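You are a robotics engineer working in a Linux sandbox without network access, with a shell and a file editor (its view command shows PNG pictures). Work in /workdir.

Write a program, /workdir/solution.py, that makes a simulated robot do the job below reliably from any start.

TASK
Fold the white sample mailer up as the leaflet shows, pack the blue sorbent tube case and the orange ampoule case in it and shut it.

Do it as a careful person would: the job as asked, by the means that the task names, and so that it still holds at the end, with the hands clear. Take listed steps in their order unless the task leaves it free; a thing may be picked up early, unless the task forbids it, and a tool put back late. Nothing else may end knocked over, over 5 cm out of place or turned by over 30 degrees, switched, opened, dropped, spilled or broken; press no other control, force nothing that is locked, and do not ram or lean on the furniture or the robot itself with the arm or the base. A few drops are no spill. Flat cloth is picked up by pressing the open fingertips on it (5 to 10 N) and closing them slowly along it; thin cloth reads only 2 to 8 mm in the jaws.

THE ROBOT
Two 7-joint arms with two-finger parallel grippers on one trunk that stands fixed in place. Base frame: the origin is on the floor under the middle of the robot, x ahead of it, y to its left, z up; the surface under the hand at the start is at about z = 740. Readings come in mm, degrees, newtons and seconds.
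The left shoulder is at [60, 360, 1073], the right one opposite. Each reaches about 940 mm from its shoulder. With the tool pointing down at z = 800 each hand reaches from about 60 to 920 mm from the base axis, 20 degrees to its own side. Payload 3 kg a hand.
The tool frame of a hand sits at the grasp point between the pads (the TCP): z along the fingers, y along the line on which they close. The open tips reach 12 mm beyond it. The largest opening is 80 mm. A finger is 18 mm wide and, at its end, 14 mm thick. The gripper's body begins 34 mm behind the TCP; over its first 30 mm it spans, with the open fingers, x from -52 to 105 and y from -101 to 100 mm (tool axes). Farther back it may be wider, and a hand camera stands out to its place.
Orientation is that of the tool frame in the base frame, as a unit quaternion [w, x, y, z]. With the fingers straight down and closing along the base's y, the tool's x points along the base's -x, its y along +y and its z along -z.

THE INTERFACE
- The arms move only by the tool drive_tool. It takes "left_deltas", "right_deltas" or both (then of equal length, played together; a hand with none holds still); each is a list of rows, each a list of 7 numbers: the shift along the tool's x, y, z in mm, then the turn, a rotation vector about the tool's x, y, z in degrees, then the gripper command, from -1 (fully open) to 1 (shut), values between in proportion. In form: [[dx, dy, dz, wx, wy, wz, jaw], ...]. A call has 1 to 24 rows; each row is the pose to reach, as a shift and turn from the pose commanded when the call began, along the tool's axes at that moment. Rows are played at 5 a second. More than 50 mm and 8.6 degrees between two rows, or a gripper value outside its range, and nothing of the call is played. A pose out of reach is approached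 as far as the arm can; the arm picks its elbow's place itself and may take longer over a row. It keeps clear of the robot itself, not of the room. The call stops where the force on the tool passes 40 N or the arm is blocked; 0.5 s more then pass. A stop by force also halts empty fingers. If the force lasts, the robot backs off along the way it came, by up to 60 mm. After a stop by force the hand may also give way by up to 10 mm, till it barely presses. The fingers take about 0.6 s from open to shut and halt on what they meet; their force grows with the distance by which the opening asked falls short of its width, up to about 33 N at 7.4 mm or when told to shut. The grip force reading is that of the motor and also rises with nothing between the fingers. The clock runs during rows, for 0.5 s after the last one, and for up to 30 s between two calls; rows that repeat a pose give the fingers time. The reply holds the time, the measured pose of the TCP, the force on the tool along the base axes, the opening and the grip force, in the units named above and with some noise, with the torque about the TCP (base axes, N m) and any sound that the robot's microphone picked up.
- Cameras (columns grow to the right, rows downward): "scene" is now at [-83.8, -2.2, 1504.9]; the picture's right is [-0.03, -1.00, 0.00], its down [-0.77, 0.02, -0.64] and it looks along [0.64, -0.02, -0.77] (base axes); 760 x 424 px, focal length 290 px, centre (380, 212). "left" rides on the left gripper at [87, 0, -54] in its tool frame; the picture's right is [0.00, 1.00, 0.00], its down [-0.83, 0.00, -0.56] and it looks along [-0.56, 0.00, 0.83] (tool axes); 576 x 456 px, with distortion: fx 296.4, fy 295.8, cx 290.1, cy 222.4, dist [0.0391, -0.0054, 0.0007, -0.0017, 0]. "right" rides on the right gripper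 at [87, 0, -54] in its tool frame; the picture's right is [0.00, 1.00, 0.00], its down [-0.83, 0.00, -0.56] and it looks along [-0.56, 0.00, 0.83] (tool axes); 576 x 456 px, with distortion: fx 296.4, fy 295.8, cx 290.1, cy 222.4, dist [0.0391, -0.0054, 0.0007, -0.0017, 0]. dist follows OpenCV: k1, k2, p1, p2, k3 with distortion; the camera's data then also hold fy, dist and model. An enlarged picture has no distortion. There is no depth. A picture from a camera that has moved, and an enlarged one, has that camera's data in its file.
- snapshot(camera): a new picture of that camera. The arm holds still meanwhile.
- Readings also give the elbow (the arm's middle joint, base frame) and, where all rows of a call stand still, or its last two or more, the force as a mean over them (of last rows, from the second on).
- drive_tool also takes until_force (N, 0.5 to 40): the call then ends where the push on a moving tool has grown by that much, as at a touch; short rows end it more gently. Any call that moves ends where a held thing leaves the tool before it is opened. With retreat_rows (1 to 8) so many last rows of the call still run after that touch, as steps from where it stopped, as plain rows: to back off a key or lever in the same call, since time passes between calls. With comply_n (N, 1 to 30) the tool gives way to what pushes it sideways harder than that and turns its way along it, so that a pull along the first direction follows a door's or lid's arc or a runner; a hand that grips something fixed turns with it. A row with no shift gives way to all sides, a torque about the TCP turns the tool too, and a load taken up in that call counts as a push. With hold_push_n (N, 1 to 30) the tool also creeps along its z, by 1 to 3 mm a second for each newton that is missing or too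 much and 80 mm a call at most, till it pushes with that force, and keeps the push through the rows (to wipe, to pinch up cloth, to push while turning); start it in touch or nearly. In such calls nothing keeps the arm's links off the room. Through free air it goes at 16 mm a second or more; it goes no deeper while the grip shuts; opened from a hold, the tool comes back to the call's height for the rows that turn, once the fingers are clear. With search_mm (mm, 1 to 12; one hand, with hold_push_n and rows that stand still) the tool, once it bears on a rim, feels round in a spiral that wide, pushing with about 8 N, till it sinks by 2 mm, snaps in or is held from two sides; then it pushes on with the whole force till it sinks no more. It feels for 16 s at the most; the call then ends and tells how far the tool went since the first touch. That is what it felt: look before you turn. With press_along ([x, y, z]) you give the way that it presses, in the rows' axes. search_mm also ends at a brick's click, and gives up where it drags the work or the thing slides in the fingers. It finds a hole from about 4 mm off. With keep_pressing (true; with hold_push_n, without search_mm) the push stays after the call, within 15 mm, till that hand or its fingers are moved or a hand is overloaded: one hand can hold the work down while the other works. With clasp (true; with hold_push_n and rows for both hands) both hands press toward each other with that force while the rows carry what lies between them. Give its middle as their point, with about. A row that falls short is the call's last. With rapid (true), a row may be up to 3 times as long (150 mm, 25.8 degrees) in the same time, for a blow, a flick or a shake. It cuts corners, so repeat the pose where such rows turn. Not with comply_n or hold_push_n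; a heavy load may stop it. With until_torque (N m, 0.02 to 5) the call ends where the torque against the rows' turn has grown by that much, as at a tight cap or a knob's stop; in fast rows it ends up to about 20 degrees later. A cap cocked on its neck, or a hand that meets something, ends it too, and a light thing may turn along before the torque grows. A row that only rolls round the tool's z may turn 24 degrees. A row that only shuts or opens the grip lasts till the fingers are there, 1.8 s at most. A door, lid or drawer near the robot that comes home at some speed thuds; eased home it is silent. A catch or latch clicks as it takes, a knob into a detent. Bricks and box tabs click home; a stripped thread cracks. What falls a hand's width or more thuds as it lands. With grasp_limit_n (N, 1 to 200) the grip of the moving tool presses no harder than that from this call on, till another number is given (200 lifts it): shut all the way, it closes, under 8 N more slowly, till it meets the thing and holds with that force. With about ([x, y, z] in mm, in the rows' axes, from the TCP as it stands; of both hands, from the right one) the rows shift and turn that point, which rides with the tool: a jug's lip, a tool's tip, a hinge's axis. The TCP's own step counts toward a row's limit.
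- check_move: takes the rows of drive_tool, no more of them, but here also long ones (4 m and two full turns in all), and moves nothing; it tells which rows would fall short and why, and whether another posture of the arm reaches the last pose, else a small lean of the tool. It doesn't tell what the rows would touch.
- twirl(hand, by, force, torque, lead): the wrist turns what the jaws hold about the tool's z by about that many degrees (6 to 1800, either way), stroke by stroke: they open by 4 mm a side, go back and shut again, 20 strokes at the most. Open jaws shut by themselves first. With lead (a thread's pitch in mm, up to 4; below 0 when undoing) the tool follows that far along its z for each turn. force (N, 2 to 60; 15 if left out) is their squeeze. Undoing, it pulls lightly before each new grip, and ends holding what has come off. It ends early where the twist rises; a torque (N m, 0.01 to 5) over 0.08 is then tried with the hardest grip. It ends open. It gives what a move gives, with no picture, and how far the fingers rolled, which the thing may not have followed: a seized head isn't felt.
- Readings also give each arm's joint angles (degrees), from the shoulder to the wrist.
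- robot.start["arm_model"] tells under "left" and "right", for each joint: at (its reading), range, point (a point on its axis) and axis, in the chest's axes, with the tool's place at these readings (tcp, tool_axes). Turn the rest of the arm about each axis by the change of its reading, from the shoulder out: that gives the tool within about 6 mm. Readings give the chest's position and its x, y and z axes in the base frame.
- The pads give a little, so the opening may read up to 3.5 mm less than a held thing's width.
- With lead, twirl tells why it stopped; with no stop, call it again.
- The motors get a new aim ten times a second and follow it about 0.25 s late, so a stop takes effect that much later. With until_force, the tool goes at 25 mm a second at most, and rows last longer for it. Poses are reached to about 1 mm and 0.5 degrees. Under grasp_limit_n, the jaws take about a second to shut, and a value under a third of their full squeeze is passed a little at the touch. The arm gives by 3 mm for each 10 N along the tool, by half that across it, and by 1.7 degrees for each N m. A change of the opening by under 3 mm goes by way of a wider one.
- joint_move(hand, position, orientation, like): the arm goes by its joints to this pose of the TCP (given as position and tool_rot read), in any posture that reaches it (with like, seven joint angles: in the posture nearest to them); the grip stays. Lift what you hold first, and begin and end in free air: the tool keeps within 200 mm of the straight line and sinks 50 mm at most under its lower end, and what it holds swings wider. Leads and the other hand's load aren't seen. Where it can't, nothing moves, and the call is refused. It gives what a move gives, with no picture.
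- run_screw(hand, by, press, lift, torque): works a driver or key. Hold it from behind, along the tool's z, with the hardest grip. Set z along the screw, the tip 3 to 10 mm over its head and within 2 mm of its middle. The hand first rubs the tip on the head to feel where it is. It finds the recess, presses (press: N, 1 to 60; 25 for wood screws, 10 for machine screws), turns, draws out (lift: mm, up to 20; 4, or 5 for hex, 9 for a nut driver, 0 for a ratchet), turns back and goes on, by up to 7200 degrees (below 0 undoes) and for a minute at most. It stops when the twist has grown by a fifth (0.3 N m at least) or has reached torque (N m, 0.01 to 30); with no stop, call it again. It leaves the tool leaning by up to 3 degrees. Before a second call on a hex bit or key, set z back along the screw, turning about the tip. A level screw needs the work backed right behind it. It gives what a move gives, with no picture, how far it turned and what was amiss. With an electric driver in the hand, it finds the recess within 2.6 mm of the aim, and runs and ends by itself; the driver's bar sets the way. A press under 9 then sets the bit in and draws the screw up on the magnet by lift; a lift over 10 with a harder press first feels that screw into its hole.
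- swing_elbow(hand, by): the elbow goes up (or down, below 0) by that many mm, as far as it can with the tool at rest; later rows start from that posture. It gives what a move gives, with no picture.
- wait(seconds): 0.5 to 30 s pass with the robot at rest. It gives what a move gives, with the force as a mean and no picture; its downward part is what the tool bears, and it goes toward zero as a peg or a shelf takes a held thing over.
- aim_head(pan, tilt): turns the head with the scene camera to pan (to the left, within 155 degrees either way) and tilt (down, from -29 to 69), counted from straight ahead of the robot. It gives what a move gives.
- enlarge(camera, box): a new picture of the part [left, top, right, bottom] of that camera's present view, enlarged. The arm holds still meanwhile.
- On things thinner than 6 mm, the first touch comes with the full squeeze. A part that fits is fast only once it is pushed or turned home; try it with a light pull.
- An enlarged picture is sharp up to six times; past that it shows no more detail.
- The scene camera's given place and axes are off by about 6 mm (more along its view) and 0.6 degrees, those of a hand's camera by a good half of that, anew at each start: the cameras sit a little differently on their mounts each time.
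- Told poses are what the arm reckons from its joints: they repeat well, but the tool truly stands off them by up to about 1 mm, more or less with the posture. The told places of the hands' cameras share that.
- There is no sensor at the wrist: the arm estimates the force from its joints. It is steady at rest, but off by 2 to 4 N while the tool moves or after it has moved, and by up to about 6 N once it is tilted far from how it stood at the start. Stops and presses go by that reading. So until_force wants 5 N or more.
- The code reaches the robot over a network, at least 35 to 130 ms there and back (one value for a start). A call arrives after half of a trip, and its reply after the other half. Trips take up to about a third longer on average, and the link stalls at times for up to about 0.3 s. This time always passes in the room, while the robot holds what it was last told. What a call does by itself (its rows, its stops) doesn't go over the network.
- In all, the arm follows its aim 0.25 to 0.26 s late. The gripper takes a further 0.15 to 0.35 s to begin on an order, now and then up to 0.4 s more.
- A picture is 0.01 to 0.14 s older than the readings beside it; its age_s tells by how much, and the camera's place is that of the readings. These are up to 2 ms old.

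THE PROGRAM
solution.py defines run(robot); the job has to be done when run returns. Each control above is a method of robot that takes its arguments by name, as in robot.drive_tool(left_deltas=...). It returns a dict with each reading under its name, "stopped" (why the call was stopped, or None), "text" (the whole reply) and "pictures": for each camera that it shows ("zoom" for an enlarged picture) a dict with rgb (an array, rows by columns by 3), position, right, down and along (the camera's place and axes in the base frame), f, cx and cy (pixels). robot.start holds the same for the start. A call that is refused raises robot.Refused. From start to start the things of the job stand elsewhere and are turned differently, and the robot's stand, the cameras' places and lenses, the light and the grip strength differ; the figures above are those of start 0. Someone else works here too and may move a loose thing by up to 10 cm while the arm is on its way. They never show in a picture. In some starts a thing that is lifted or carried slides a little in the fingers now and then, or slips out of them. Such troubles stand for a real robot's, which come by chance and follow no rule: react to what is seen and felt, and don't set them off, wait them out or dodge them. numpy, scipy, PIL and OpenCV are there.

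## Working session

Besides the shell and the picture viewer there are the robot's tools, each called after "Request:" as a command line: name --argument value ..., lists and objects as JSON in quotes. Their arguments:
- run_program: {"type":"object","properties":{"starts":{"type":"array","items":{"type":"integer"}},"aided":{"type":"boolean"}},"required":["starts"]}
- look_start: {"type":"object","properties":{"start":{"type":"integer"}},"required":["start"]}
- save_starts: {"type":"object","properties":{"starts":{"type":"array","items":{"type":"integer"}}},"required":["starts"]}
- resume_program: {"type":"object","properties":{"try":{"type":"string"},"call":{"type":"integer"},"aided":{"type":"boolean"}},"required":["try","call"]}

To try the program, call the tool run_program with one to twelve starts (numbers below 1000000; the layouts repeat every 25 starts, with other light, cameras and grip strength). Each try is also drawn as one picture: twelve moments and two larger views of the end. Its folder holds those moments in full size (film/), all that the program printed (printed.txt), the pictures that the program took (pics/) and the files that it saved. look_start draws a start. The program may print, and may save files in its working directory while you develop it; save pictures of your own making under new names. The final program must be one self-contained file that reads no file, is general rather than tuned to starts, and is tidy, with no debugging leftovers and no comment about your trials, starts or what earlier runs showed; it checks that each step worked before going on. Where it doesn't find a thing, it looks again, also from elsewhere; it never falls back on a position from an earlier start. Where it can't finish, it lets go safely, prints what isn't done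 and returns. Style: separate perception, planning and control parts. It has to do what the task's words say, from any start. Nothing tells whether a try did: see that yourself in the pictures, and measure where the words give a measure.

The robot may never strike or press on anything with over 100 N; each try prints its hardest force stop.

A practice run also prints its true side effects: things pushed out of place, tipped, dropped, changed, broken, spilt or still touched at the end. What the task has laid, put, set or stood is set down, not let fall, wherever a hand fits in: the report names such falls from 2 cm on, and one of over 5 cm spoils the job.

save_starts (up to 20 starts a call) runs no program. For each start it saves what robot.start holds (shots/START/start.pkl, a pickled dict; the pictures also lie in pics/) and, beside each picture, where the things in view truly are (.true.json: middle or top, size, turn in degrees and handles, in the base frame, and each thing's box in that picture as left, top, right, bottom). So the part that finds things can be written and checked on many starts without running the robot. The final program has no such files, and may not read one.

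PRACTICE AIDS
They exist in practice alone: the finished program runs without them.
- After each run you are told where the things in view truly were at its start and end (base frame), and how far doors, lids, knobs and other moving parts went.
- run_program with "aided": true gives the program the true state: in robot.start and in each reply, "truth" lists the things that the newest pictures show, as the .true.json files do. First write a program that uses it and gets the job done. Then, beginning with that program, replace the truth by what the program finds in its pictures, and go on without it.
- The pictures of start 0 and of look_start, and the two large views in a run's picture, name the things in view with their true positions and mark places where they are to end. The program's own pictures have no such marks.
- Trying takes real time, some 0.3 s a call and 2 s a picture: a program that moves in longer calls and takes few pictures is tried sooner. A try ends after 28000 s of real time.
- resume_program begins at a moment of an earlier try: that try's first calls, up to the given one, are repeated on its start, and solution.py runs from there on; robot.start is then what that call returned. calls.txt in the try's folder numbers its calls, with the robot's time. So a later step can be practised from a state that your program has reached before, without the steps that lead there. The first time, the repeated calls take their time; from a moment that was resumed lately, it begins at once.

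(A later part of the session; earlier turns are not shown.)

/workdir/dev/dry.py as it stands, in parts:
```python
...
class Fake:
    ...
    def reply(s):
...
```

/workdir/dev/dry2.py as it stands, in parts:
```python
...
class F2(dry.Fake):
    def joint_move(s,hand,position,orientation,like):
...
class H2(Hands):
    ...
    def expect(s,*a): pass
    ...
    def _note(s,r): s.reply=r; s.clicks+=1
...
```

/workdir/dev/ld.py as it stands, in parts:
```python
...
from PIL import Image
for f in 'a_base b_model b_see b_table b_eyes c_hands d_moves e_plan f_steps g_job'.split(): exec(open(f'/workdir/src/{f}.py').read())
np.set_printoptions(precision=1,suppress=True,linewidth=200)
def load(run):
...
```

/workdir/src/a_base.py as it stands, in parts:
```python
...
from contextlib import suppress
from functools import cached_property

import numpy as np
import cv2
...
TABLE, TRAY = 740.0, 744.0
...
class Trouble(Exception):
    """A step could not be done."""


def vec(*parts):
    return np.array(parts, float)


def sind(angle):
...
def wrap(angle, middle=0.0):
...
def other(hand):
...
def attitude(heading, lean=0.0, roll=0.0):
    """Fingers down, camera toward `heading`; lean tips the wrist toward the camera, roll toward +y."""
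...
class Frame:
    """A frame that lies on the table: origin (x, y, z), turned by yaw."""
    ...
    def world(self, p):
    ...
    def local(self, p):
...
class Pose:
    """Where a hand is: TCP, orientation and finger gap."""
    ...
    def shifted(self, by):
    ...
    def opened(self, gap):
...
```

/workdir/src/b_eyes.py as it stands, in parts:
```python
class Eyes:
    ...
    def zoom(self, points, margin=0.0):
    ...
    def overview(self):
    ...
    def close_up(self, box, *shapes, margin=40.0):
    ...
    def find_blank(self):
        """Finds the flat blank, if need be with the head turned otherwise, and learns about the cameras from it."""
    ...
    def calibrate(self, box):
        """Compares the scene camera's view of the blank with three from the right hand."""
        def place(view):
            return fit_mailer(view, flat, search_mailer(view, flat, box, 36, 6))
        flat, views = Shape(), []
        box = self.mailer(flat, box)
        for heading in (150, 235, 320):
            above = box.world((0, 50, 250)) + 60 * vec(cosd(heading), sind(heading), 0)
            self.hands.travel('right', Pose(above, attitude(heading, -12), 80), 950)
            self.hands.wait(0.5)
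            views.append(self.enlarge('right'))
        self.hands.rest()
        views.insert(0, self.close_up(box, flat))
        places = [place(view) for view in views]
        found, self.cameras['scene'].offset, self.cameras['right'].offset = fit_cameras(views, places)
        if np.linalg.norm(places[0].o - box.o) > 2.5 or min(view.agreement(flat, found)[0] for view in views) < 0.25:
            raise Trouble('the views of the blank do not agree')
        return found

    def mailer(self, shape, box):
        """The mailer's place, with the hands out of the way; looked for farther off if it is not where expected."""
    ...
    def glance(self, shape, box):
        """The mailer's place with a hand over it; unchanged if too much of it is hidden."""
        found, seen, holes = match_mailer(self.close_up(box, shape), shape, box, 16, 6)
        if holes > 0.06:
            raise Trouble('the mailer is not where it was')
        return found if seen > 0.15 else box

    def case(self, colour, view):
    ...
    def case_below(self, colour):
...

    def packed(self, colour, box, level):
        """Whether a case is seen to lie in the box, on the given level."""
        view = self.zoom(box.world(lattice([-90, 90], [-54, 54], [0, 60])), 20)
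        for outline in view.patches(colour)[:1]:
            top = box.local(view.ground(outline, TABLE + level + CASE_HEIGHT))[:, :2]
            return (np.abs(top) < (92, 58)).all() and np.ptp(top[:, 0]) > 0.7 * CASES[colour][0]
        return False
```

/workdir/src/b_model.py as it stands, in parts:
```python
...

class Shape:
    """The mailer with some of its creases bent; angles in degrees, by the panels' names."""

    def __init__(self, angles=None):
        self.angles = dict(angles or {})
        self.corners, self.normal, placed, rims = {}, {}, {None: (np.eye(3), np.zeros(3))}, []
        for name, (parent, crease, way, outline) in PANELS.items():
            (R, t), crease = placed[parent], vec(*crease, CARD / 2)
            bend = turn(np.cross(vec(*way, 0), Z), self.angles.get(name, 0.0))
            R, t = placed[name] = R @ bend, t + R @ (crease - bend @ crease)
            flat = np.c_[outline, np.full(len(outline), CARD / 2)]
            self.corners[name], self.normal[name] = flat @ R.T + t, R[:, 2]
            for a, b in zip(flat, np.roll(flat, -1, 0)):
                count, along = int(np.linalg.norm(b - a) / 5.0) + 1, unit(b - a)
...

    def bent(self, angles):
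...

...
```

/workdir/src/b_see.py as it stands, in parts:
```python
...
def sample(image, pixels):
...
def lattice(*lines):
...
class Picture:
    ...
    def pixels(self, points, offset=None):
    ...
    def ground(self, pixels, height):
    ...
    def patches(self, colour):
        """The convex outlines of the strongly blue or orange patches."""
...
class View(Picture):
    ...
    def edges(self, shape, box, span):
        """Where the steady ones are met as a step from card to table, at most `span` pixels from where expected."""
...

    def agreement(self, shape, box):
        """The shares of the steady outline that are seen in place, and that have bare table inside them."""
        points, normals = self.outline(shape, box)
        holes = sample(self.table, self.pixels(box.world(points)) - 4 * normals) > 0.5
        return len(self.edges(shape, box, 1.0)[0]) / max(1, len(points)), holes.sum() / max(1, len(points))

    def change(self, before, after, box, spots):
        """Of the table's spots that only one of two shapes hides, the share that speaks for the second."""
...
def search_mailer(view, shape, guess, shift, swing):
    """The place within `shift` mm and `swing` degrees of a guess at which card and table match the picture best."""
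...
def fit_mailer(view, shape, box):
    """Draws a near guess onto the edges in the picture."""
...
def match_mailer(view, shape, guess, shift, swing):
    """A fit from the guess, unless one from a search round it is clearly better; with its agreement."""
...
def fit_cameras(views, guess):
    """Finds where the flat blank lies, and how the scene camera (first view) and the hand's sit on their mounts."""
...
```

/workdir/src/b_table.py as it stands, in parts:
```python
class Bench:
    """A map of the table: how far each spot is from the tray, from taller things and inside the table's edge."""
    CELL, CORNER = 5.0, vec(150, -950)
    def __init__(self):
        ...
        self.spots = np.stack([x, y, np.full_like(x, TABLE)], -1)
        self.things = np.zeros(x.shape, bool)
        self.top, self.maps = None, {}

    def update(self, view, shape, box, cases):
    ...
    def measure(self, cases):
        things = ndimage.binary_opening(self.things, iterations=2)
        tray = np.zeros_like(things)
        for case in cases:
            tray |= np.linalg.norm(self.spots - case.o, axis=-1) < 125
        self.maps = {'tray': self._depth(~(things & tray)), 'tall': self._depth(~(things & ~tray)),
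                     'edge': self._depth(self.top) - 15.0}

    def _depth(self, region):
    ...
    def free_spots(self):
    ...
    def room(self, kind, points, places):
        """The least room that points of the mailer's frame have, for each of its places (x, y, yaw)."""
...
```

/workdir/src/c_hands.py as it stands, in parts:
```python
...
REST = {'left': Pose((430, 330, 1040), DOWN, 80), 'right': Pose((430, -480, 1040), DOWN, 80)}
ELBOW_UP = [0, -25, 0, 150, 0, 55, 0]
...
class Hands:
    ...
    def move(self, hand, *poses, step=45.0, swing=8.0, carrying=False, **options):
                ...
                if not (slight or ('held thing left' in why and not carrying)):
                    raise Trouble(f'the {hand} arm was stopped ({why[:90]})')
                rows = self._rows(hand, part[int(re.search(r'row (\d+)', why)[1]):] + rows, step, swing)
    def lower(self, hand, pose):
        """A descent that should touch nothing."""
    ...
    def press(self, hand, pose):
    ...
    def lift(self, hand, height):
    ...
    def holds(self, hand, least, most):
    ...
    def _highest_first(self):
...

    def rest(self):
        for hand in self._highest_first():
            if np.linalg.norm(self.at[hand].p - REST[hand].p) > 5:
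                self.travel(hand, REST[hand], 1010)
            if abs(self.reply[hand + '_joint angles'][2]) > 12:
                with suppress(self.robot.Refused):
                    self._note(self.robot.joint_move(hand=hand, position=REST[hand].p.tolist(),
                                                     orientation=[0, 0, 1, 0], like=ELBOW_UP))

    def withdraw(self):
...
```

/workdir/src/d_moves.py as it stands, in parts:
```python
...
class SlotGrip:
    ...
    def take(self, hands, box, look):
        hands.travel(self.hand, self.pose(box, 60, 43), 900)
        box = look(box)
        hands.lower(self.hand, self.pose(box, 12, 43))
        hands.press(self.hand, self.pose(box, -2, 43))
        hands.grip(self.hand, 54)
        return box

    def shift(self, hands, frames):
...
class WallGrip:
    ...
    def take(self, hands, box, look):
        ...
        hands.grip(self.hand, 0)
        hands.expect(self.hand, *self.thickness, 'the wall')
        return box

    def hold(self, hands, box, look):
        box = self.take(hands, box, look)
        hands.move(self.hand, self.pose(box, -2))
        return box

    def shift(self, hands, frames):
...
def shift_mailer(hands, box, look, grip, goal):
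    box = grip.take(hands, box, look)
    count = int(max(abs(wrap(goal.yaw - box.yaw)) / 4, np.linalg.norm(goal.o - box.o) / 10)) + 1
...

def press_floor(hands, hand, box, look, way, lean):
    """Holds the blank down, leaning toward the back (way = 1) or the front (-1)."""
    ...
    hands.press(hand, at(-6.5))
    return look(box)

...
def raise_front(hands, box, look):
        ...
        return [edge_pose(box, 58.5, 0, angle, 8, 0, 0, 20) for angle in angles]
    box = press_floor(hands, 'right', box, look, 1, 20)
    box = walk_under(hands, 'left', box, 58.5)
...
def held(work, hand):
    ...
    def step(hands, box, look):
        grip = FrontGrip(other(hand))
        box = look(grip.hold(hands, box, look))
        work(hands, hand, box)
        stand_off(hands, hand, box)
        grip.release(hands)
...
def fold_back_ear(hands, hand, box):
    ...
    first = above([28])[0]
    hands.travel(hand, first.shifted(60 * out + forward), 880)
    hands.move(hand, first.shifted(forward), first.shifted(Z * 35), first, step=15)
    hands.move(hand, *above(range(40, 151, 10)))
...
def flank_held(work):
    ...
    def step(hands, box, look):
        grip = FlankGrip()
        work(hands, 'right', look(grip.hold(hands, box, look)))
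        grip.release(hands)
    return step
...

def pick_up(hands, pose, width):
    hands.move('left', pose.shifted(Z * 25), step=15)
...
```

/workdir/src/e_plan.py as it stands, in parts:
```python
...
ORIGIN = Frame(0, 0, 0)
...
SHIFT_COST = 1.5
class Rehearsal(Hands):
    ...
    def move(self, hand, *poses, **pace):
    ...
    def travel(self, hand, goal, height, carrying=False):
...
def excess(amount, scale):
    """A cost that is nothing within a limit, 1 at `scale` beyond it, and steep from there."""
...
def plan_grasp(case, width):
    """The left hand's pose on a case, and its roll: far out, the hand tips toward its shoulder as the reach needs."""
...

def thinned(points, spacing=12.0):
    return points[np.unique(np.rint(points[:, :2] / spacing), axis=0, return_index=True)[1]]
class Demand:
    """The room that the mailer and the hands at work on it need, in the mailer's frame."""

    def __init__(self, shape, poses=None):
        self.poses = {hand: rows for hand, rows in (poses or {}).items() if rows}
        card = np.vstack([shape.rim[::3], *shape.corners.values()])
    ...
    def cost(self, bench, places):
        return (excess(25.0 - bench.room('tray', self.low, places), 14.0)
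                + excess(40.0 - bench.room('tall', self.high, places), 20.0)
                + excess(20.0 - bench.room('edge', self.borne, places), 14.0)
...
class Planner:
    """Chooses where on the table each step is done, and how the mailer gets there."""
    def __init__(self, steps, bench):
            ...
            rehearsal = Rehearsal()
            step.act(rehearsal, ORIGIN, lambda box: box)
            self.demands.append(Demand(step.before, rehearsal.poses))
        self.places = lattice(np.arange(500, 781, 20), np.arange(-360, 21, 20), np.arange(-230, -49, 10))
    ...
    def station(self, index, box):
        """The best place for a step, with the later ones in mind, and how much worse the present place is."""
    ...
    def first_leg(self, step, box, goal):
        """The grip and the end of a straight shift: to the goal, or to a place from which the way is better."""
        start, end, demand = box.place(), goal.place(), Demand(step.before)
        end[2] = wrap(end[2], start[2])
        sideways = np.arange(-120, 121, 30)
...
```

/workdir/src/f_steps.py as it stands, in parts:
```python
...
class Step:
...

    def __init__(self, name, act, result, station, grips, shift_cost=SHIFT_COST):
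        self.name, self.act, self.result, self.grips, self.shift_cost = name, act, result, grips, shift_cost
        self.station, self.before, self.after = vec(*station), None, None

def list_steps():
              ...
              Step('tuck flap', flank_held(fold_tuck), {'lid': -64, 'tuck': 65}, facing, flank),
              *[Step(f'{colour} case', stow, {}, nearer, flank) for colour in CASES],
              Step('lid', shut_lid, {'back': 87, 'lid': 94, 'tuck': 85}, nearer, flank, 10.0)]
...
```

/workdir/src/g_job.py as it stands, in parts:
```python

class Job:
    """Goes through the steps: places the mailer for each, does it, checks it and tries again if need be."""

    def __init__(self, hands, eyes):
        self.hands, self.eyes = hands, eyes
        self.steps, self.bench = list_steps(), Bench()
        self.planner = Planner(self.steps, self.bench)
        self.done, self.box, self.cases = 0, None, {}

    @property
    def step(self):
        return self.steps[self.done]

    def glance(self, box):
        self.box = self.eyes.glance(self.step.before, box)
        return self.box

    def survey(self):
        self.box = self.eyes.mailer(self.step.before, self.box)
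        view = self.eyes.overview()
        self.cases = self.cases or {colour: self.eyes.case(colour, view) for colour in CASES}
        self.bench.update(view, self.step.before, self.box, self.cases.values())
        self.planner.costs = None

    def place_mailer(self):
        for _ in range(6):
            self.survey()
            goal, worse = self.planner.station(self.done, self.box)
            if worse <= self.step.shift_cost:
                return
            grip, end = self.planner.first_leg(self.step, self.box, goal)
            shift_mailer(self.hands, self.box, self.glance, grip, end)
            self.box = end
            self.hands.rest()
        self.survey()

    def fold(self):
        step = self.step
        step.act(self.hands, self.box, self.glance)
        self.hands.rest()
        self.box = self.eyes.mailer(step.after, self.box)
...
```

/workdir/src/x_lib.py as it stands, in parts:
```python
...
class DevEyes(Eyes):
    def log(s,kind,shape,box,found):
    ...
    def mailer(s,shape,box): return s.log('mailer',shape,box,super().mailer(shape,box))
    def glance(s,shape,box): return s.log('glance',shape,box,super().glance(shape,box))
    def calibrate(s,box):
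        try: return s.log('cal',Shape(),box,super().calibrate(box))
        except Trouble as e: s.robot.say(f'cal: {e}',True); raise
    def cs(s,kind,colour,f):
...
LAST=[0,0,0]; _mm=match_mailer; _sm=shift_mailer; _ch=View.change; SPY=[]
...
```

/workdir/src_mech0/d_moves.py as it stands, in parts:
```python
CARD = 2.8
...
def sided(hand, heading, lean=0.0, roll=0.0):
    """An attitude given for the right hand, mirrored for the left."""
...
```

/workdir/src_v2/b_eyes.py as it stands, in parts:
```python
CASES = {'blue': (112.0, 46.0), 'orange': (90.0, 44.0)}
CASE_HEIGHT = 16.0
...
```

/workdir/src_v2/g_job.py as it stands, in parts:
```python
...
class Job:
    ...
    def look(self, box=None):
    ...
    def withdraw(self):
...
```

View /workdir/v.png

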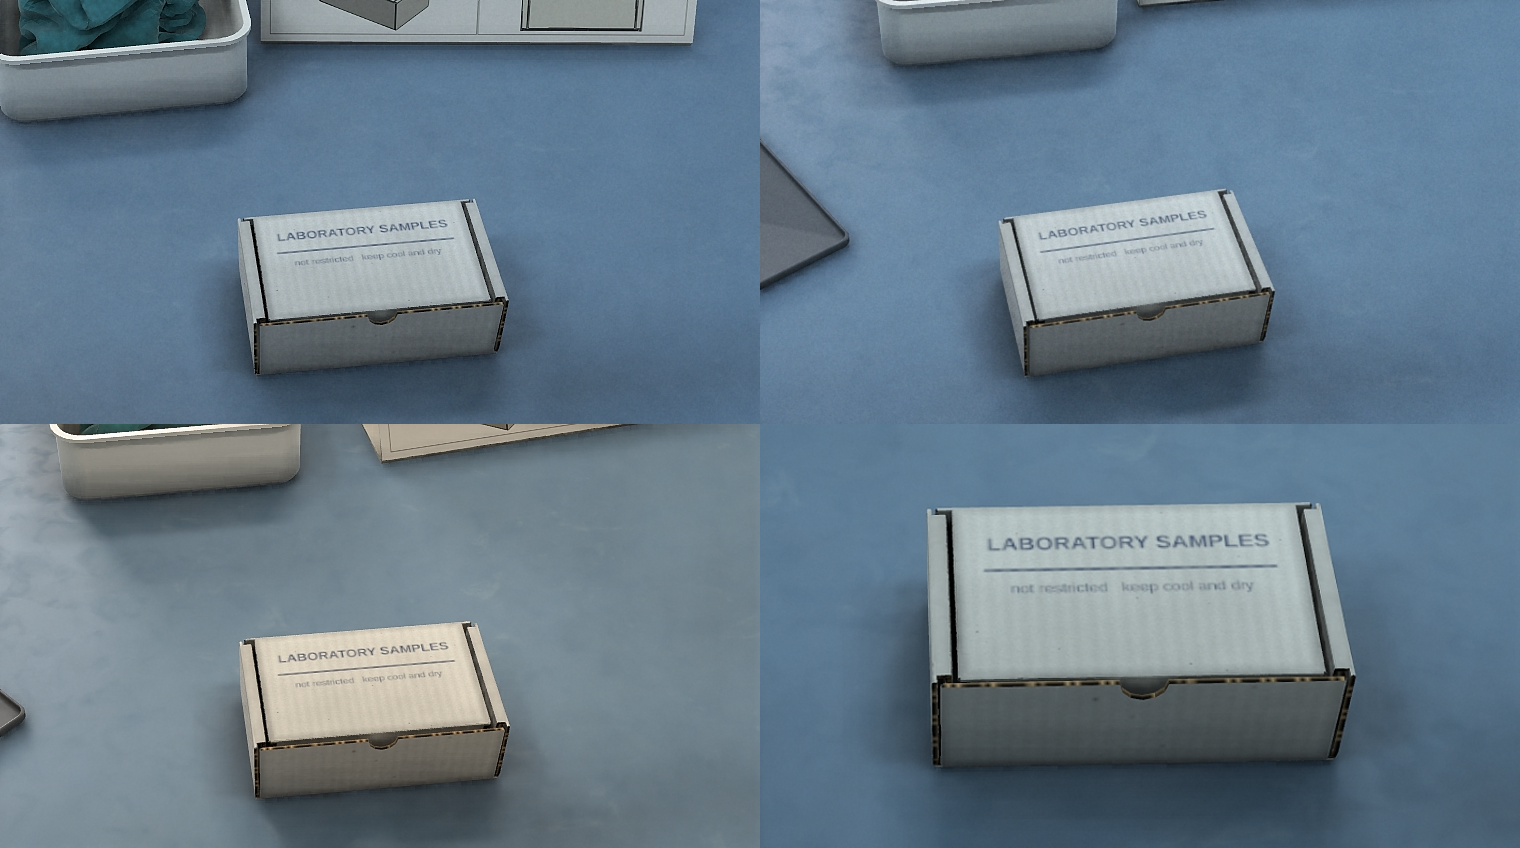

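```bash
cd /workdir && cp -r src src_051 && python3 - <<'E'
import re
def sub(f,a,b,n=1):
    p=f'/workdir/src/{f}.py'; s=open(p).read(); assert s.count(a)>=1,(f,a); 
    if n: assert s.count(a)==n,(f,a,s.count(a))
    open(p,'w').write(s.replace(a,b))
sub('a_base','''    """A step could not be done."""
''','''    """A step could not be done."""


class OutOfReach(Trouble):
    """An arm could not follow its way."""
''')
# --- perception
sub('b_see','''    def agreement(self, shape, box):
        """The shares of the steady outline that are seen in place, and that have bare table inside them."""
        points, normals = self.outline(shape, box)
        holes = sample(self.table, self.pixels(box.world(points)) - 4 * normals) > 0.5
        return len(self.edges(shape, box, 1.0)[0]) / max(1, len(points)), holes.sum() / max(1, len(points))
''','''    def holes(self, shape, box, depth):
        """The share of the steady outline that has bare table `depth` pixels inside it."""
        points, normals = self.outline(shape, box)
        return np.sum(sample(self.table, self.pixels(box.world(points)) - depth * normals) > 0.5) / max(1, len(points))

    def agreement(self, shape, box):
        """The share of the steady outline that is seen in place, and that of holes."""
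        return len(self.edges(shape, box, 1.0)[0]) / max(1, len(self.outline(shape, box)[0])), self.holes(shape, box, 4)
''')
sub('b_eyes','''        def place(view):
            return fit_mailer(view, flat, search_mailer(view, flat, box, 36, 6))
        flat, views''','''        flat, views''')
sub('b_eyes','''        places = [place(view) for view in views]
        found, self.cameras['scene'].offset, self.cameras['right'].offset = fit_cameras(views, places)
        if np.linalg.norm(places[0].o - box.o) > 2.5 or min(view.agreement(flat, found)[0] for view in views) < 0.25:
''','''        moved = np.linalg.norm(match_mailer(views[0], flat, box, 36, 6)[0].o - box.o)
        found = fit_cameras(views, box)
        if moved > 4.0 or min(view.agreement(flat, found)[0] for view in views) < 0.45:
''')
sub('b_eyes','''        """The mailer's place with a hand over it; unchanged if too much of it is hidden."""
        found, seen, holes = match_mailer(self.close_up(box, shape), shape, box, 16, 6)
        if holes > 0.06:
            raise Trouble('the mailer is not where it was')
        return found if seen > 0.15 else box
''','''        """Makes sure, with a hand over the mailer, that it still lies where it did."""
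        if self.close_up(box, shape).holes(shape, box, 8) > 0.05:
            raise Trouble('the mailer is not where it was')
''')
s=open('/workdir/src/b_eyes.py').read(); s=s[:s.index('    def packed(')]+'''    def packed(self, colour, box):
        """Whether a case is seen to lie in the box."""
        view = self.zoom(box.world(lattice([-90, 90], [-54, 54], [0, 60])), 20)
        for outline in view.patches(colour):
            top = box.local(view.ground(outline, TABLE + level(colour) + CASE_HEIGHT))[:, :2]
            middle, (length, width) = (top.min(0) + top.max(0)) / 2, np.ptp(top, axis=0)
            if (np.abs(middle) < (48, 36)).all() and length > 50 and width > 15:
                return True
        return False

    def shut(self, shape, box):
        """Whether the front wall's dark cut edge shows, with the lid's bright top right behind it."""
        def light(v, heights):
            spots = lattice(np.r_[-70:-24:3, 25:71:3], [v], heights)
            return np.median(sample(view.rgb[..., 2], view.pixels(box.world(spots))).reshape(-1, len(heights)).min(1))
        view = self.close_up(box, shape)
        wall, edge, top = light(-55, [45]), light(-54, np.arange(54, 67, 0.5)), light(-43, [62])
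        return edge < 0.7 * wall and top > 1.1 * wall
'''
open('/workdir/src/b_eyes.py','w').write(s)
sub('b_model','''class Shape:''','''def level(colour):
    """The height at which a case lies in the box: each is laid on the one before."""
    return CARD + CASE_HEIGHT * list(CASES).index(colour)


class Shape:''')
sub('b_table','''"""A map of the table: how far each spot is from the tray, from taller things and inside the table's edge."""''','''"""A map of the table: how far each spot is from the cases, the tray and taller things, and inside the edge."""''')
sub('b_table','''        self.things = np.zeros(x.shape, bool)
''','''        self.things, self.low = np.zeros((2, *x.shape), bool)
''')
sub('b_table','''        tray = np.zeros_like(things)
        for case in cases:
            tray |= np.linalg.norm(self.spots - case.o, axis=-1) < 125
        self.maps = {'tray': self._depth(~(things & tray)), 'tall': self._depth(~(things & ~tray)),
                     'edge': self._depth(self.top) - 15.0}
''','''        nearest = np.full(things.shape, 1000.0)
        for case in cases:
            nearest = np.minimum(nearest, np.linalg.norm(self.spots - case.o, axis=-1))
        self.low |= nearest < 125
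        self.maps = {'case': nearest, 'tray': self._depth(~(things & self.low)) - 8.0,
                     'tall': self._depth(~(things & ~self.low)), 'edge': self._depth(self.top) - 15.0}
''')
# --- hands
sub('c_hands','''                    raise Trouble(f'the {hand} arm was stopped ({why[:90]})')''','''                    raise (OutOfReach if short else Trouble)(f'the {hand} arm was stopped ({why[:90]})')''')
sub('c_hands','''    def rest(self):
        for hand in self._highest_first():
            if np.linalg.norm(self.at[hand].p - REST[hand].p) > 5:
                self.travel(hand, REST[hand], 1010)
            if abs(self.reply[hand + '_joint angles'][2]) > 12:
                with suppress(self.robot.Refused):
                    self._note(self.robot.joint_move(hand=hand, position=REST[hand].p.tolist(),
                                                     orientation=[0, 0, 1, 0], like=ELBOW_UP))
''','''    def _go_home(self, hand):
        if np.linalg.norm(self.at[hand].p - REST[hand].p) > 5:
            self.travel(hand, REST[hand], 1010)

    def _unwind(self, hand):
        """Brings the arm, by its joints, to its usual posture at rest."""
        with suppress(self.robot.Refused):
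            self._note(self.robot.joint_move(hand=hand, position=REST[hand].p.tolist(), orientation=[0, 0, 1, 0],
                                             like=ELBOW_UP))
            self.at[hand] = REST[hand].opened(self.at[hand].gap)
        self.travel(hand, REST[hand], 1010)

    def rest(self):
        for hand in self._highest_first():
            try:
                self._go_home(hand)
                _, _, elbow, _, forearm, _, _ = np.abs(self.reply[hand + '_joint angles'])
                if elbow < 12 and forearm < 90:
                    continue
            except OutOfReach:
                if self.at[hand].p[2] < 860:
                    raise
            self._unwind(hand)
''')
sub('c_hands','''                    self.travel(hand, REST[hand], 1010)
        self.rest()''','''                    self._go_home(hand)
        self.rest()''')
# --- moves: looks are plain checks
p='/workdir/src/d_moves.py'; s=open(p).read()
s=s.replace('''        hands.grip(self.hand, 54)
        return box
''','''        hands.grip(self.hand, 54)
''').replace(''''the wall')
        return box
''',''''the wall')
''').replace('''        box = self.take(hands, box, look)
        hands.move(self.hand, self.pose(box, -2))
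        return box
''','''        self.take(hands, box, look)
        hands.move(self.hand, self.pose(box, -2))
        look()
''').replace('box = look(box)','look()').replace('box = grip.take(','grip.take(').replace('return look(box)','look()').replace('box = press_floor(','press_floor(')
s=s.replace('box = look(grip.hold(hands, box, look))','grip.hold(hands, box, look)').replace('''        work(hands, 'right', look(grip.hold(hands, box, look)))
''','''        grip.hold(hands, box, look)
        work(hands, 'right', box)
''')
s=s.replace('''    hands.travel(hand, first.shifted(60 * out + forward), 880)
    hands.move(hand, first.shifted(forward),''','''    hands.travel(hand, Pose(hands.at[hand].p, box.R @ sided(hand, 268), 0), 880)
    hands.move(hand, first.shifted(60 * out + forward))
    hands.move(hand, first.shifted(forward),''')
s=s[:s.index('def pick_up(')]+'''def slide_case(hands, pose, way):
    """Slides a case by the shut fingertips on its top."""
    hands.travel('left', pose.shifted(Z * 30), 880)
    hands.lower('left', pose.shifted(Z * 5))
    hands.press('left', pose.shifted(Z * -3))
    hands.move('left', pose.shifted(way - Z * 3), step=4)
    hands.lift('left', 30)


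def pick_up(hands, pose, width):
    hands.move('left', pose.shifted(Z * 25), step=15)
    hands.lower('left', pose)
    hands.grip('left', 0)
    hands.expect('left', width - 6, width + 4, 'the case')
    hands.lift('left', 30)


def set_down(hands, pose, width):
    """A case that has slid in the fingers may touch down a little early."""
    try:
        hands.lower('left', pose.opened(0))
    except Trouble:
        if hands.at['left'].p[2] > pose.p[2] + 15:
            raise
    hands.grip('left', width + 8)
    hands.lift('left', 70)


def stow(hands, box, look, colour='blue', roll=0.0):
    """Carries a case over the side wall and lays it in the box, rolled so that the hand clears the lid."""
    def at(u, rise):
        return box.pose((u, 4, max(18 - 0.7 * roll, level(colour) + 10) + rise), attitude(180, 0, roll), 0)
    roll, width = min(roll, -7.0), CASES[colour][1]
    hands.travel('left', at(-200, 25), 800, carrying=True)
    hands.move('left', at(-170, 60), at(0, 60), step=25, carrying=True)
    look()
    hands.expect('left', width - 6, width + 4, 'the case')
    set_down(hands, at(0, 0), width)
'''
open(p,'w').write(s); print(re.findall(r'.*look\(box.*|.*= .*look.*',s))
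# --- planning
sub('e_plan','''def thinned(''','''def crowded(cases):
    """Whether a finger beside one case would come down on the other."""
    for colour, neighbour in permutations(cases, 2):
        beside = CASES[colour][1] / 2 + np.arange(5, 32, 2)
        fingers = cases[neighbour].local(cases[colour].world(lattice([-13, 0, 13], np.r_[beside, -beside], [0])))
        if (np.abs(fingers[:, :2]) < np.array(CASES[neighbour]) / 2).all(1).any():
            return True
    return False


def plan_parting(cases, bench):
    """The pose on the case that has more of the tray behind it, and its way from the other."""
    options = []
    for case, neighbour in permutations(cases.values(), 2):
        apart = case.local(neighbour.o)[1]
        way = -np.sign(apart) * case.R[:, 1]
        grasp, roll = plan_grasp(case, 0.0)
        pose = ORIGIN.pose(case.o - ORIGIN.o + Z * (CASE_HEIGHT + 14 * sind(-roll)), grasp.R, 0)
        options.append((bench.room('tray', (case.o + 50 * way)[None], np.zeros(3)), pose, way * np.clip(86 - abs(apart), 15, 40)))
    return min(options, key=lambda option: option[0])[1:]


def thinned(''')
sub('a_base','from functools import cached_property\n','from functools import cached_property\nfrom itertools import permutations\n')
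sub('e_plan','''    def __init__(self, shape, poses=None):
        self.poses =''','''    def __init__(self, shape, poses=None, spare=0.0, from_cases=0.0):
        self.spare, self.from_cases = spare, from_cases
        self.poses =''')
sub('e_plan','''        return (excess(25.0 - bench.room('tray', self.low, places), 14.0)
                + excess(40.0 - bench''','''        return (excess(25.0 + self.spare - bench.room('tray', self.low, places), 14.0)
                + excess(self.from_cases - bench.room('case', self.low, places), 14.0)
                + excess(40.0 - bench''')
sub('e_plan','''            step.act(rehearsal, ORIGIN, lambda box: box)
            self.demands.append(Demand(step.before, rehearsal.poses))''','''            step.act(rehearsal, ORIGIN, lambda: None)
            self.demands.append(Demand(step.before, rehearsal.poses, from_cases=125.0 if step.case else 0.0))''')
sub('e_plan',"Demand(step.before)\n","Demand(step.before, spare=8.0)\n")
sub('f_steps','''shift_cost=SHIFT_COST):
        self.name, self.act, self.result, self.grips, self.shift_cost = name, act, result, grips, shift_cost
        self.station, self.before, self.after = vec(*station), None, None''','''shift_cost=SHIFT_COST, case=None):
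        self.name, self.act, self.result, self.grips, self.shift_cost = name, act, result, grips, shift_cost
        self.station, self.case, self.before, self.after = vec(*station), case, None, None''')
sub('f_steps',"stow, {}, nearer, flank)","stow, {}, nearer, flank, case=colour)")
open('/workdir/src/g_job.py','w').write('''

class Job:
    """Goes through the steps: places the mailer for each, does it, checks it and tries again if need be."""

    def __init__(self, hands, eyes):
        self.hands, self.eyes = hands, eyes
        self.steps, self.bench = list_steps(), Bench()
        self.planner = Planner(self.steps, self.bench)
        self.done, self.box, self.cases = 0, None, None

    @property
    def step(self):
        return self.steps[self.done]

    def glance(self):
        self.eyes.glance(self.step.before, self.box)

    def survey(self):
        """Finds the mailer, the cases that are still to be packed and the free room on the table."""
        self.box = self.eyes.mailer(self.step.before, self.box)
        view = self.eyes.overview()
        if self.cases is None or self.step.case:
            loose = [step.case for step in self.steps[self.done:] if step.case]
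            if self.step.case and self.eyes.packed(self.step.case, self.box):
                loose.remove(self.step.case)
            self.cases = {colour: self.eyes.case(colour, view) for colour in loose}
        self.bench.update(view, self.step.before, self.box, self.cases.values())
        self.planner.costs = None

    def place_mailer(self):
        for _ in range(6):
            self.survey()
            goal, worse = self.planner.station(self.done, self.box)
            if worse <= self.step.shift_cost:
                return
            grip, end = self.planner.first_leg(self.step, self.box, goal)
            shift_mailer(self.hands, self.box, self.glance, grip, end)
            self.box = end
            self.hands.rest()
        self.survey()

    def fold(self):
        step = self.step
        step.act(self.hands, self.box, self.glance)
        self.hands.rest()
        self.box = self.eyes.mailer(step.after, self.box)
        view = self.eyes.close_up(self.box, step.before, step.after)
        if view.change(step.before, step.after, self.box, self.bench.free_spots()) < 0.6:
            raise Trouble('the fold is not seen')
        if step.act is shut_lid and not self.eyes.shut(step.after, self.box):
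            raise Trouble('the lid is not seen shut with its flap inside')

    def part_cases(self):
        for _ in range(3):
            if crowded(self.cases):
                slide_case(self.hands, *plan_parting(self.cases, self.bench))
                self.hands.rest()
                self.survey()

    def hover(self, colour):
        """Goes over a case, and after it if it has moved; returns its place as both cameras see it."""
        case = self.cases[colour]
        for _ in range(3):
            self.hands.travel('left', plan_grasp(case, CASES[colour][1])[0].shifted(Z * 70).opened(80), 880)
            seen = self.eyes.case_below(colour) or case
            if np.linalg.norm(seen.o - case.o) < 18 and abs(wrap(2 * (seen.yaw - case.yaw))) < 8:
                self.cases[colour] = Frame(*(case.o + seen.o)[:2] / 2, seen.yaw, TRAY)
                return self.cases[colour]
            case = seen
        raise Trouble('the case does not keep its place')

    def pack(self, colour):
        self.part_cases()
        width = CASES[colour][1]
        pose, roll = plan_grasp(self.hover(colour), width)
        try:
            pick_up(self.hands, pose, width)
            stow(self.hands, self.box, self.glance, colour, roll)
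        except Trouble:
            if self.hands.at['left'].gap == 0 and self.hands.holds('left', width - 6, width + 4):
                self.hands.travel('left', pose.shifted(Z * 20).opened(0), 835, carrying=True)
                set_down(self.hands, pose, width)
            raise
        self.hands.rest()
        if not self.eyes.packed(colour, self.box):
            raise Trouble('the case is not seen in the box')

    def attempt(self):
        """One go at the present step; tells whether it worked."""
        try:
            self.place_mailer()
            if not self.step.case:
                self.fold()
            elif self.step.case in self.cases:
                self.pack(self.step.case)
            return True
        except Trouble as trouble:
            print(f'{self.step.name}: {trouble}')
            self.hands.withdraw()
            return False

    def run(self):
        self.hands.rest()
        self.box = self.eyes.find_blank()
        while self.done < len(self.steps):
            if not any(self.attempt() for _ in range(4)):
                raise Trouble(f'the {self.step.name} failed four times')
            self.done += 1
''')
sub('x_lib',"    def glance(s,shape,box): return s.log('glance',shape,box,super().glance(shape,box))\n","""    def glance(s,shape,box):
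        try: super().glance(shape,box)
        finally: LAST[1:]=0,0; s.log('glance',shape,box,box)
""")
E
./mk.sh && cat dev/pl.py; cat dev/c3.py; cat dev/dry2.py
```

```text
[]
import sys,pickle,glob,time,json
exec(''.join(open(f'/workdir/src/{n}.py').read() for n in('a_base','b_model','b_see','b_table','c_hands','d_moves','e_plan','f_steps')))
from PIL import Image
from lay import L
np.set_printoptions(precision=1,suppress=True,linewidth=200)
def fake_bench(s):
    T=L[s]; v=View(pickle.load(open(f"/workdir/shots/{s}/start.pkl","rb"))["pictures"]["scene"],Camera())
    F=lambda t:Frame(*t['centre'][:2],t['yaw']); box=F(T['white sample mailer']); cases=[F(T[n]) for n in('blue sorbent tube case','orange ampoule case')]
    b=Bench(); b.update(v,Shape(),box,cases)
    tray=Frame(*((cases[0].o+cases[1].o)/2)[:2],cases[0].yaw); q=np.abs(tray.local(b.spots))
    edge=b.spots[b.top[:,160].argmax(),0,0]
    b.things=((q[...,0]<78)&(q[...,1]<98))|((b.spots[...,0]>edge+555)&(b.spots[...,1]<10)); b.measure(cases)
    return b,box,cases,edge
def plan(s,P=None,show=False):
    b,box,cases,edge=fake_bench(s); P.bench=b; P.costs=None; out=f'{s} edge {edge:.0f} {box.place().round()}'; track=[]
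    for k,st in enumerate(P.steps):
        for _ in range(4):
            goal,worse=P.station(k,box)
            if worse<=st.shift_cost: break
            g,end=P.first_leg(st,box,goal)
            way=np.array([box.toward(end,t).place() for t in np.linspace(0,1,12)])
            out+=f' |{k}{g.hand[0]}>{tuple(int(v) for v in end.place())} c{Demand(st.before).cost(b,way[1:]).max():.0f} s{strain(g.hand,[g.pose(ORIGIN),g.pose(ORIGIN,150)],way).max():.0f}'
            track.append((k,g,box,end)); box=end
        c=P.demands[k].cost(b,box.place()[None])[0]; track.append((k,None,box,box))
        if c>1:
            D=P.demands[k]; p=box.place()[None]
            out+=f' [{k}:{c:.0f} '+' '.join(f'{n}{b.room(m,pts,p)[0]:.0f}' for n,m,pts,lim in(('tr','tray',D.low,12),('ta','tall',D.high,22),('e','edge',D.borne,8),('o','edge',D.flat,-80)) if b.room(m,pts,p)[0]<lim)+''.join(f' {h[0]}{strain(h,q,p)[0]:.0f}' for h,q in D.poses.items() if strain(h,q,p)[0]>.7)+']'
    return out,track,cases
if __name__=='__main__':
    t=time.time(); P=Planner(list_steps(),None); print(time.time()-t)
    for s in (list(map(int,sys.argv[1:])) or range(25)):
        print(plan(s,P)[0].replace(', ',','))
    print(time.time()-t)
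exec(open('/workdir/dev/ld.py').read())
for d in sorted(glob.glob('/workdir/runs/050_*')+glob.glob('/workdir/runs/046_*')):
    D=load(os.path.basename(d)); out=[]; ov=set()
    for s in D['shots'][6:]:
        C=Camera(); C.offset=D['offset'] if s['camera']=='scene' else np.zeros(6)
        v=Picture(dict(s['pic'],rgb=np.array(Image.open(s['file']).convert('RGB'))),C)
        for c in CASES:
            t=[t for k,t in s['truth'].items() if k.startswith(c)]
            if not t or t[0]['centre'][2]>753: continue
            T=Frame(*t[0]['centre'][:2],t[0]['yaw'],744); px=v.pixels(T.world(lattice([-56,56],[-23,23],[0,16])))
            if px.min()<2 or (px>np.array(v.rgb.shape[1::-1])-3).any(): continue
            if v.picture['f']<700 and s['camera']=='scene':
                P=[v.ground(o,TRAY) for o in v.patches(c)]; P=[p for p in P if 40<np.ptp(p,axis=0).max()<170]; ov.add((c[0],len(P),int(np.argmin([np.linalg.norm(p.mean(0)-T.o) for p in P])) if P else None))
            elif v.picture['f']>2000 or s['camera']=='left':
                f=fit_case(v,c); out.append(f"{s['camera'][0]}{s['n']}{c[0]}"+(str(T.local(f.o)[:2].round().astype(int)) if f else 'NONE'))
    print(d[-12:],sorted(ov),' '.join(out).replace('[ ','[')[:330])
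# offline dry run of the whole job on a layout, with numeric IK and clearances
import sys; sys.path.insert(0,'/workdir/dev')
import dry,geo
from pl import *
SHORT={'front':'F','back':'B','lid':'L','tuck':'T'}
def ang(shape): return {SHORT.get(k) or ''.join(w[0] for w in k.split()):v for k,v in shape.angles.items()}
class F2(dry.Fake):
    def joint_move(s,hand,position,orientation,like):
        s.q[hand]=geo.ARM[hand].ik(np.array(position),DOWN,like)[0]; return s.reply()
class H2(Hands):
    def lag(s,h): return np.full(3,np.nan)
    def expect(s,*a): pass
    def expect_click(s,*a): pass
    def _note(s,r): s.reply=r; s.clicks+=1
SKIP={'front wall':'F lfe rfe','back wall':'B L T lw rw lbe rbe','left ears':'lfe lbe','right ears':'rfe rbe','right side wall':'ro rt ri rfe rbe','left side wall':'lo lt li lfe lbe','left wing':'lw','right wing':'rw','tuck flap':'L T lw rw','lid':'L T lw rw lo lt li lfe lbe'}
P=Planner(list_steps(),None)
for s in map(int,sys.argv[1:]):
    out,track,cases=plan(s,P); print(out); r=F2(); H=H2(r); H.rest(); r.worst={}
    for k,g,box,end in track:
        st=P.steps[k]; r.B=box; r.ang=None if g else ang(st.before); r.skip=SKIP.get(st.name,'').split()
        if g: shift_mailer(H,box,lambda b:b,g,end)
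        elif st.act is stow:
            n=int(st.name.startswith('o')); c,w=cases[n],(46,44)[n]; c.o[2]=744; p,roll=plan_grasp(c,w); print('   grasp',c.place(),wrist_angles('left',p),p.p[2].round(1))
            H.travel('left',p.shifted(Z*70).opened(80),880); pick_up(H,p,w); stow(H,box,lambda b:b,2.8+16*n,w,roll)
        else: st.act(H,box,lambda b:b)
        r.ang=None if g else ang(st.after); H.rest(); r.flush('  '+st.name+(' shift' if g else ''))
```

```bash
cd /workdir && cat > dev/c5.py <<'E'
exec(open('/workdir/dev/ld.py').read())
class E(Eyes):
    def __init__(s,v): s.v=v
    def zoom(s,*a): return s.v
for d in sorted(sum([glob.glob(f'/workdir/runs/{a}_*') for a in sys.argv[1:]],[])):
    D=load(os.path.basename(d)); view(D,D['shots'][1]); D['cams']['scene'].offset=D['offset']; out=[]; gl=[]; S=D['shots']; box=None; bad=[]
    for i,s in enumerate(S[6:],6):
        if s['camera']!='scene' or not s['file']: continue
        if 'found' in s: box=Frame(*s['found'])
        if s['tag'] in('blue case','orange case') and box:
            v=view(D,s); px=v.pixels(box.world(lattice([-90,90],[-54,54],[0,60])))
            if px.min()<0 or (px>(760,424)).any() or np.ptp(px[:,0])<350: continue
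            for c in CASES:
                t=[t for k,t in s['truth'].items() if k.startswith(c)]
                inside=bool(t) and np.abs(box.local(t[0]['centre'])[:2]).max()<60 and t[0]['centre'][2]<775
                if c==s['tag'].split()[0] and (s['reply']['left_position'][2]>1030): out.append(f"{s['n']}{c[0]}{int(inside)}{int(E(v).packed(c,box))}")
        if s['tag']=='lid' and 'angles' in s and s['angles'].get('lid',0)>60:
            v=view(D,s)
            def light(vv, heights):
                spots = lattice(np.r_[-70:-24:3, 25:71:3], [vv], heights)
                return np.median(sample(v.rgb[..., 2], v.pixels(box.world(spots))).reshape(-1, len(heights)).min(1))
            w=light(-55,[45]); out.append(f"shut {E(v).shut(Shape(),box)} e{light(-54,np.arange(54,67,.5))/w:.2f} t{light(-43,[62])/w:.2f} L{s['known'].get('lid'):.0f} B{s['known'].get('back'):.0f}")
    print(d[-12:],' '.join(out))
E
python3 dev/c5.py 046 051; python3 dev/c3.py | cut -c1-250 | head -8; python3 dev/pl.py | cut -c1-330
```

```text
s/046_start0 
s/046_start1 
/046_start11 
/046_start13 
/046_start16 
s/046_start2 
/046_start21 
/046_start24 
s/046_start3 
s/046_start6 
s/046_start7 
s/046_start9 
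/051_start50 340b00 358b11 361o00 379o11 shut True e0.40 t1.74 L93 B84
/051_start51 343b00 361b11 364o00 381o11 shut True e0.33 t1.90 L94 B88
/051_start52 343b00 360b11 363o00 381o11 390o11 392o11 434o00 453o00
/051_start53 
/051_start54 411b00 428b11 431o00 448o11 shut True e0.44 t1.85 L96 B84
/051_start55 363b00 381b11 384o00 403o11 shut True e0.40 t1.85 L96 B84
/051_start57 350b00 369b00 390b00 409b00
/051_start58 
s/046_start0 [('b', 1, 0), ('o', 5, 1)] 
s/046_start1 [('b', 1, 0), ('o', 1, 0)] 
/046_start11 [('b', 1, 0), ('o', 1, 0)] 
/046_start13 [('b', 1, 0), ('o', 4, 1)] 
/046_start16 [('b', 1, 0), ('o', 6, 0)] 
s/046_start2 [('b', 1, 0), ('o', 7, 1)] 
/046_start21 [('b', 1, 0), ('o', 5, 1)] 
/046_start24 [('b', 1, 0), ('o', 4, 0)] 
0.1704552173614502
0 edge 350 [ 546. -134.  -93.] |0r>(620,-180,-190) c0 s0 |2l>(600,-180,-90) c0 s0
1 edge 405 [ 599. -113.  -38.] |0r>(620,-180,-190) c0 s0 |2l>(600,-180,-90) c0 s0
2 edge 510 [ 743. -148.  135.] |0r>(720,-80,180) c0 s0 |2l>(600,-180,270) c0 s0
3 edge 360 [ 459. -218.  -77.] |0r>(620,-180,-190) c0 s0 |2l>(600,-180,-90) c0 s0
4 edge 400 [ 624. -329.  -76.] |0r>(620,-180,-190) c0 s0 |2l>(600,-220,-125) c0 s0 |2l>(580,-200,-90) c0 s0
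5 edge 415 [ 583. -155. -101.] |0r>(611,-217,-130) c0 s0 |0r>(640,-160,-190) c0 s0 |2l>(600,-180,-90) c0 s0
6 edge 460 [ 611. -169.  -94.] |0r>(645,-256,-117) c4 s0 |0r>(660,-140,-180) c0 s0 |2l>(580,-220,-90) c0 s0
7 edge 510 [ 647. -219. -127.] |0r>(700,-120,-180) c0 s0 [1:4 e0 l1] |2r>(710,-220,-135) c0 s0 |2r>(600,-200,-90) c0 s0
8 edge 370 [ 468. -181.  -79.] |0r>(544,-240,-134) c0 s0 |0r>(620,-180,-190) c0 s0 |2l>(610,-240,-140) c0 s0 |2r>(600,-240,-90) c0 s0 |9l>(580,-140,-90) c0 s0
9 edge 470 [ 589. -195. -106.] |0r>(700,-235,-187) c0 s0 |0r>(680,-140,-180) c0 s0 |2r>(600,-240,-90) c0 s0 |9l>(580,-140,-90) c0 s0
10 edge 420 [ 654. -156.  167.] [1:1  r1] |2l>(600,-180,270) c0 s0
11 edge 425 [ 608. -311. -167.] |0r>(580,-300,-180) c0 s0 |1r>(640,-200,-170) c0 s0 |2r>(562,-434,-89) c0 s0 |2r>(520,-360,-80) c0 s0 |5r>(540,-340,-70) c0 s0 [5:1  l1] |6l>(600,-260,-90) c0 s1 |9l>(520,-260,-90) c0 s0
12 edge 350 [ 565. -275.  -46.] |0r>(620,-180,-190) c0 s0 |2r>(620,-240,-90) c0 s0 |6l>(600,-160,-90) c0 s0
13 edge 410 [ 537. -208. -105.] |0r>(620,-180,-190) c0 s0 |2l>(600,-180,-90) c0 s0
14 edge 360 [ 552. -309. -110.] |0r>(620,-180,-190) c0 s0 |2l>(580,-220,-90) c0 s0
15 edge 410 [ 525. -219.  -87.] |0r>(620,-180,-190) c0 s0 |2l>(580,-220,-90) c0 s0
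16 edge 360 [ 607. -187.  161.] |0r>(620,-180,170) c0 s0 |2r>(600,-260,270) c0 s0 |7l>(600,-160,270) c0 s0
17 edge 460 [765. -27.  90.] |0r>(784,-128,84) c0 s0 |0r>(660,-140,180) c0 s0 |2l>(600,-180,270) c0 s0
18 edge 400 [ 619. -254.  -34.] |0r>(620,-180,-190) c0 s0 |2l>(600,-180,-90) c0 s0
19 edge 450 [ 693. -111.  126.] |0r>(663,-227,180) c0 s0 |0r>(660,-140,169) c0 s0 |2l>(600,-180,270) c0 s0
20 edge 415 [ 624. -288. -122.] |0r>(640,-180,-190) c0 s0 |2l>(570,-260,-125) c0 s0 |2l>(560,-220,-90) c0 s0
21 edge 405 [ 697. -268.  148.] |0r>(620,-180,170) c0 s0 |2l>(580,-200,270) c0 s0
22 edge 355 [ 621. -141. -175.] |0r>(620,-180,-190) c0 s0 |2l>(580,-240,-125) c0 s0 |2r>(600,-240,-90) c0 s0 |9l>(580,-160,-90) c0 s0
23 edge 365 [501. -98. -86.] |0r>(620,-180,-190) c0 s0 |2l>(600,-180,-90) c0 s0
24 edge 420 [ 602. -186.  -57.] |0r>(591,-203,-108) c0 s0 |0r>(640,-160,-190) c0 s0 |2l>(600,-200,-90) c0 s0
20.286911249160767
```

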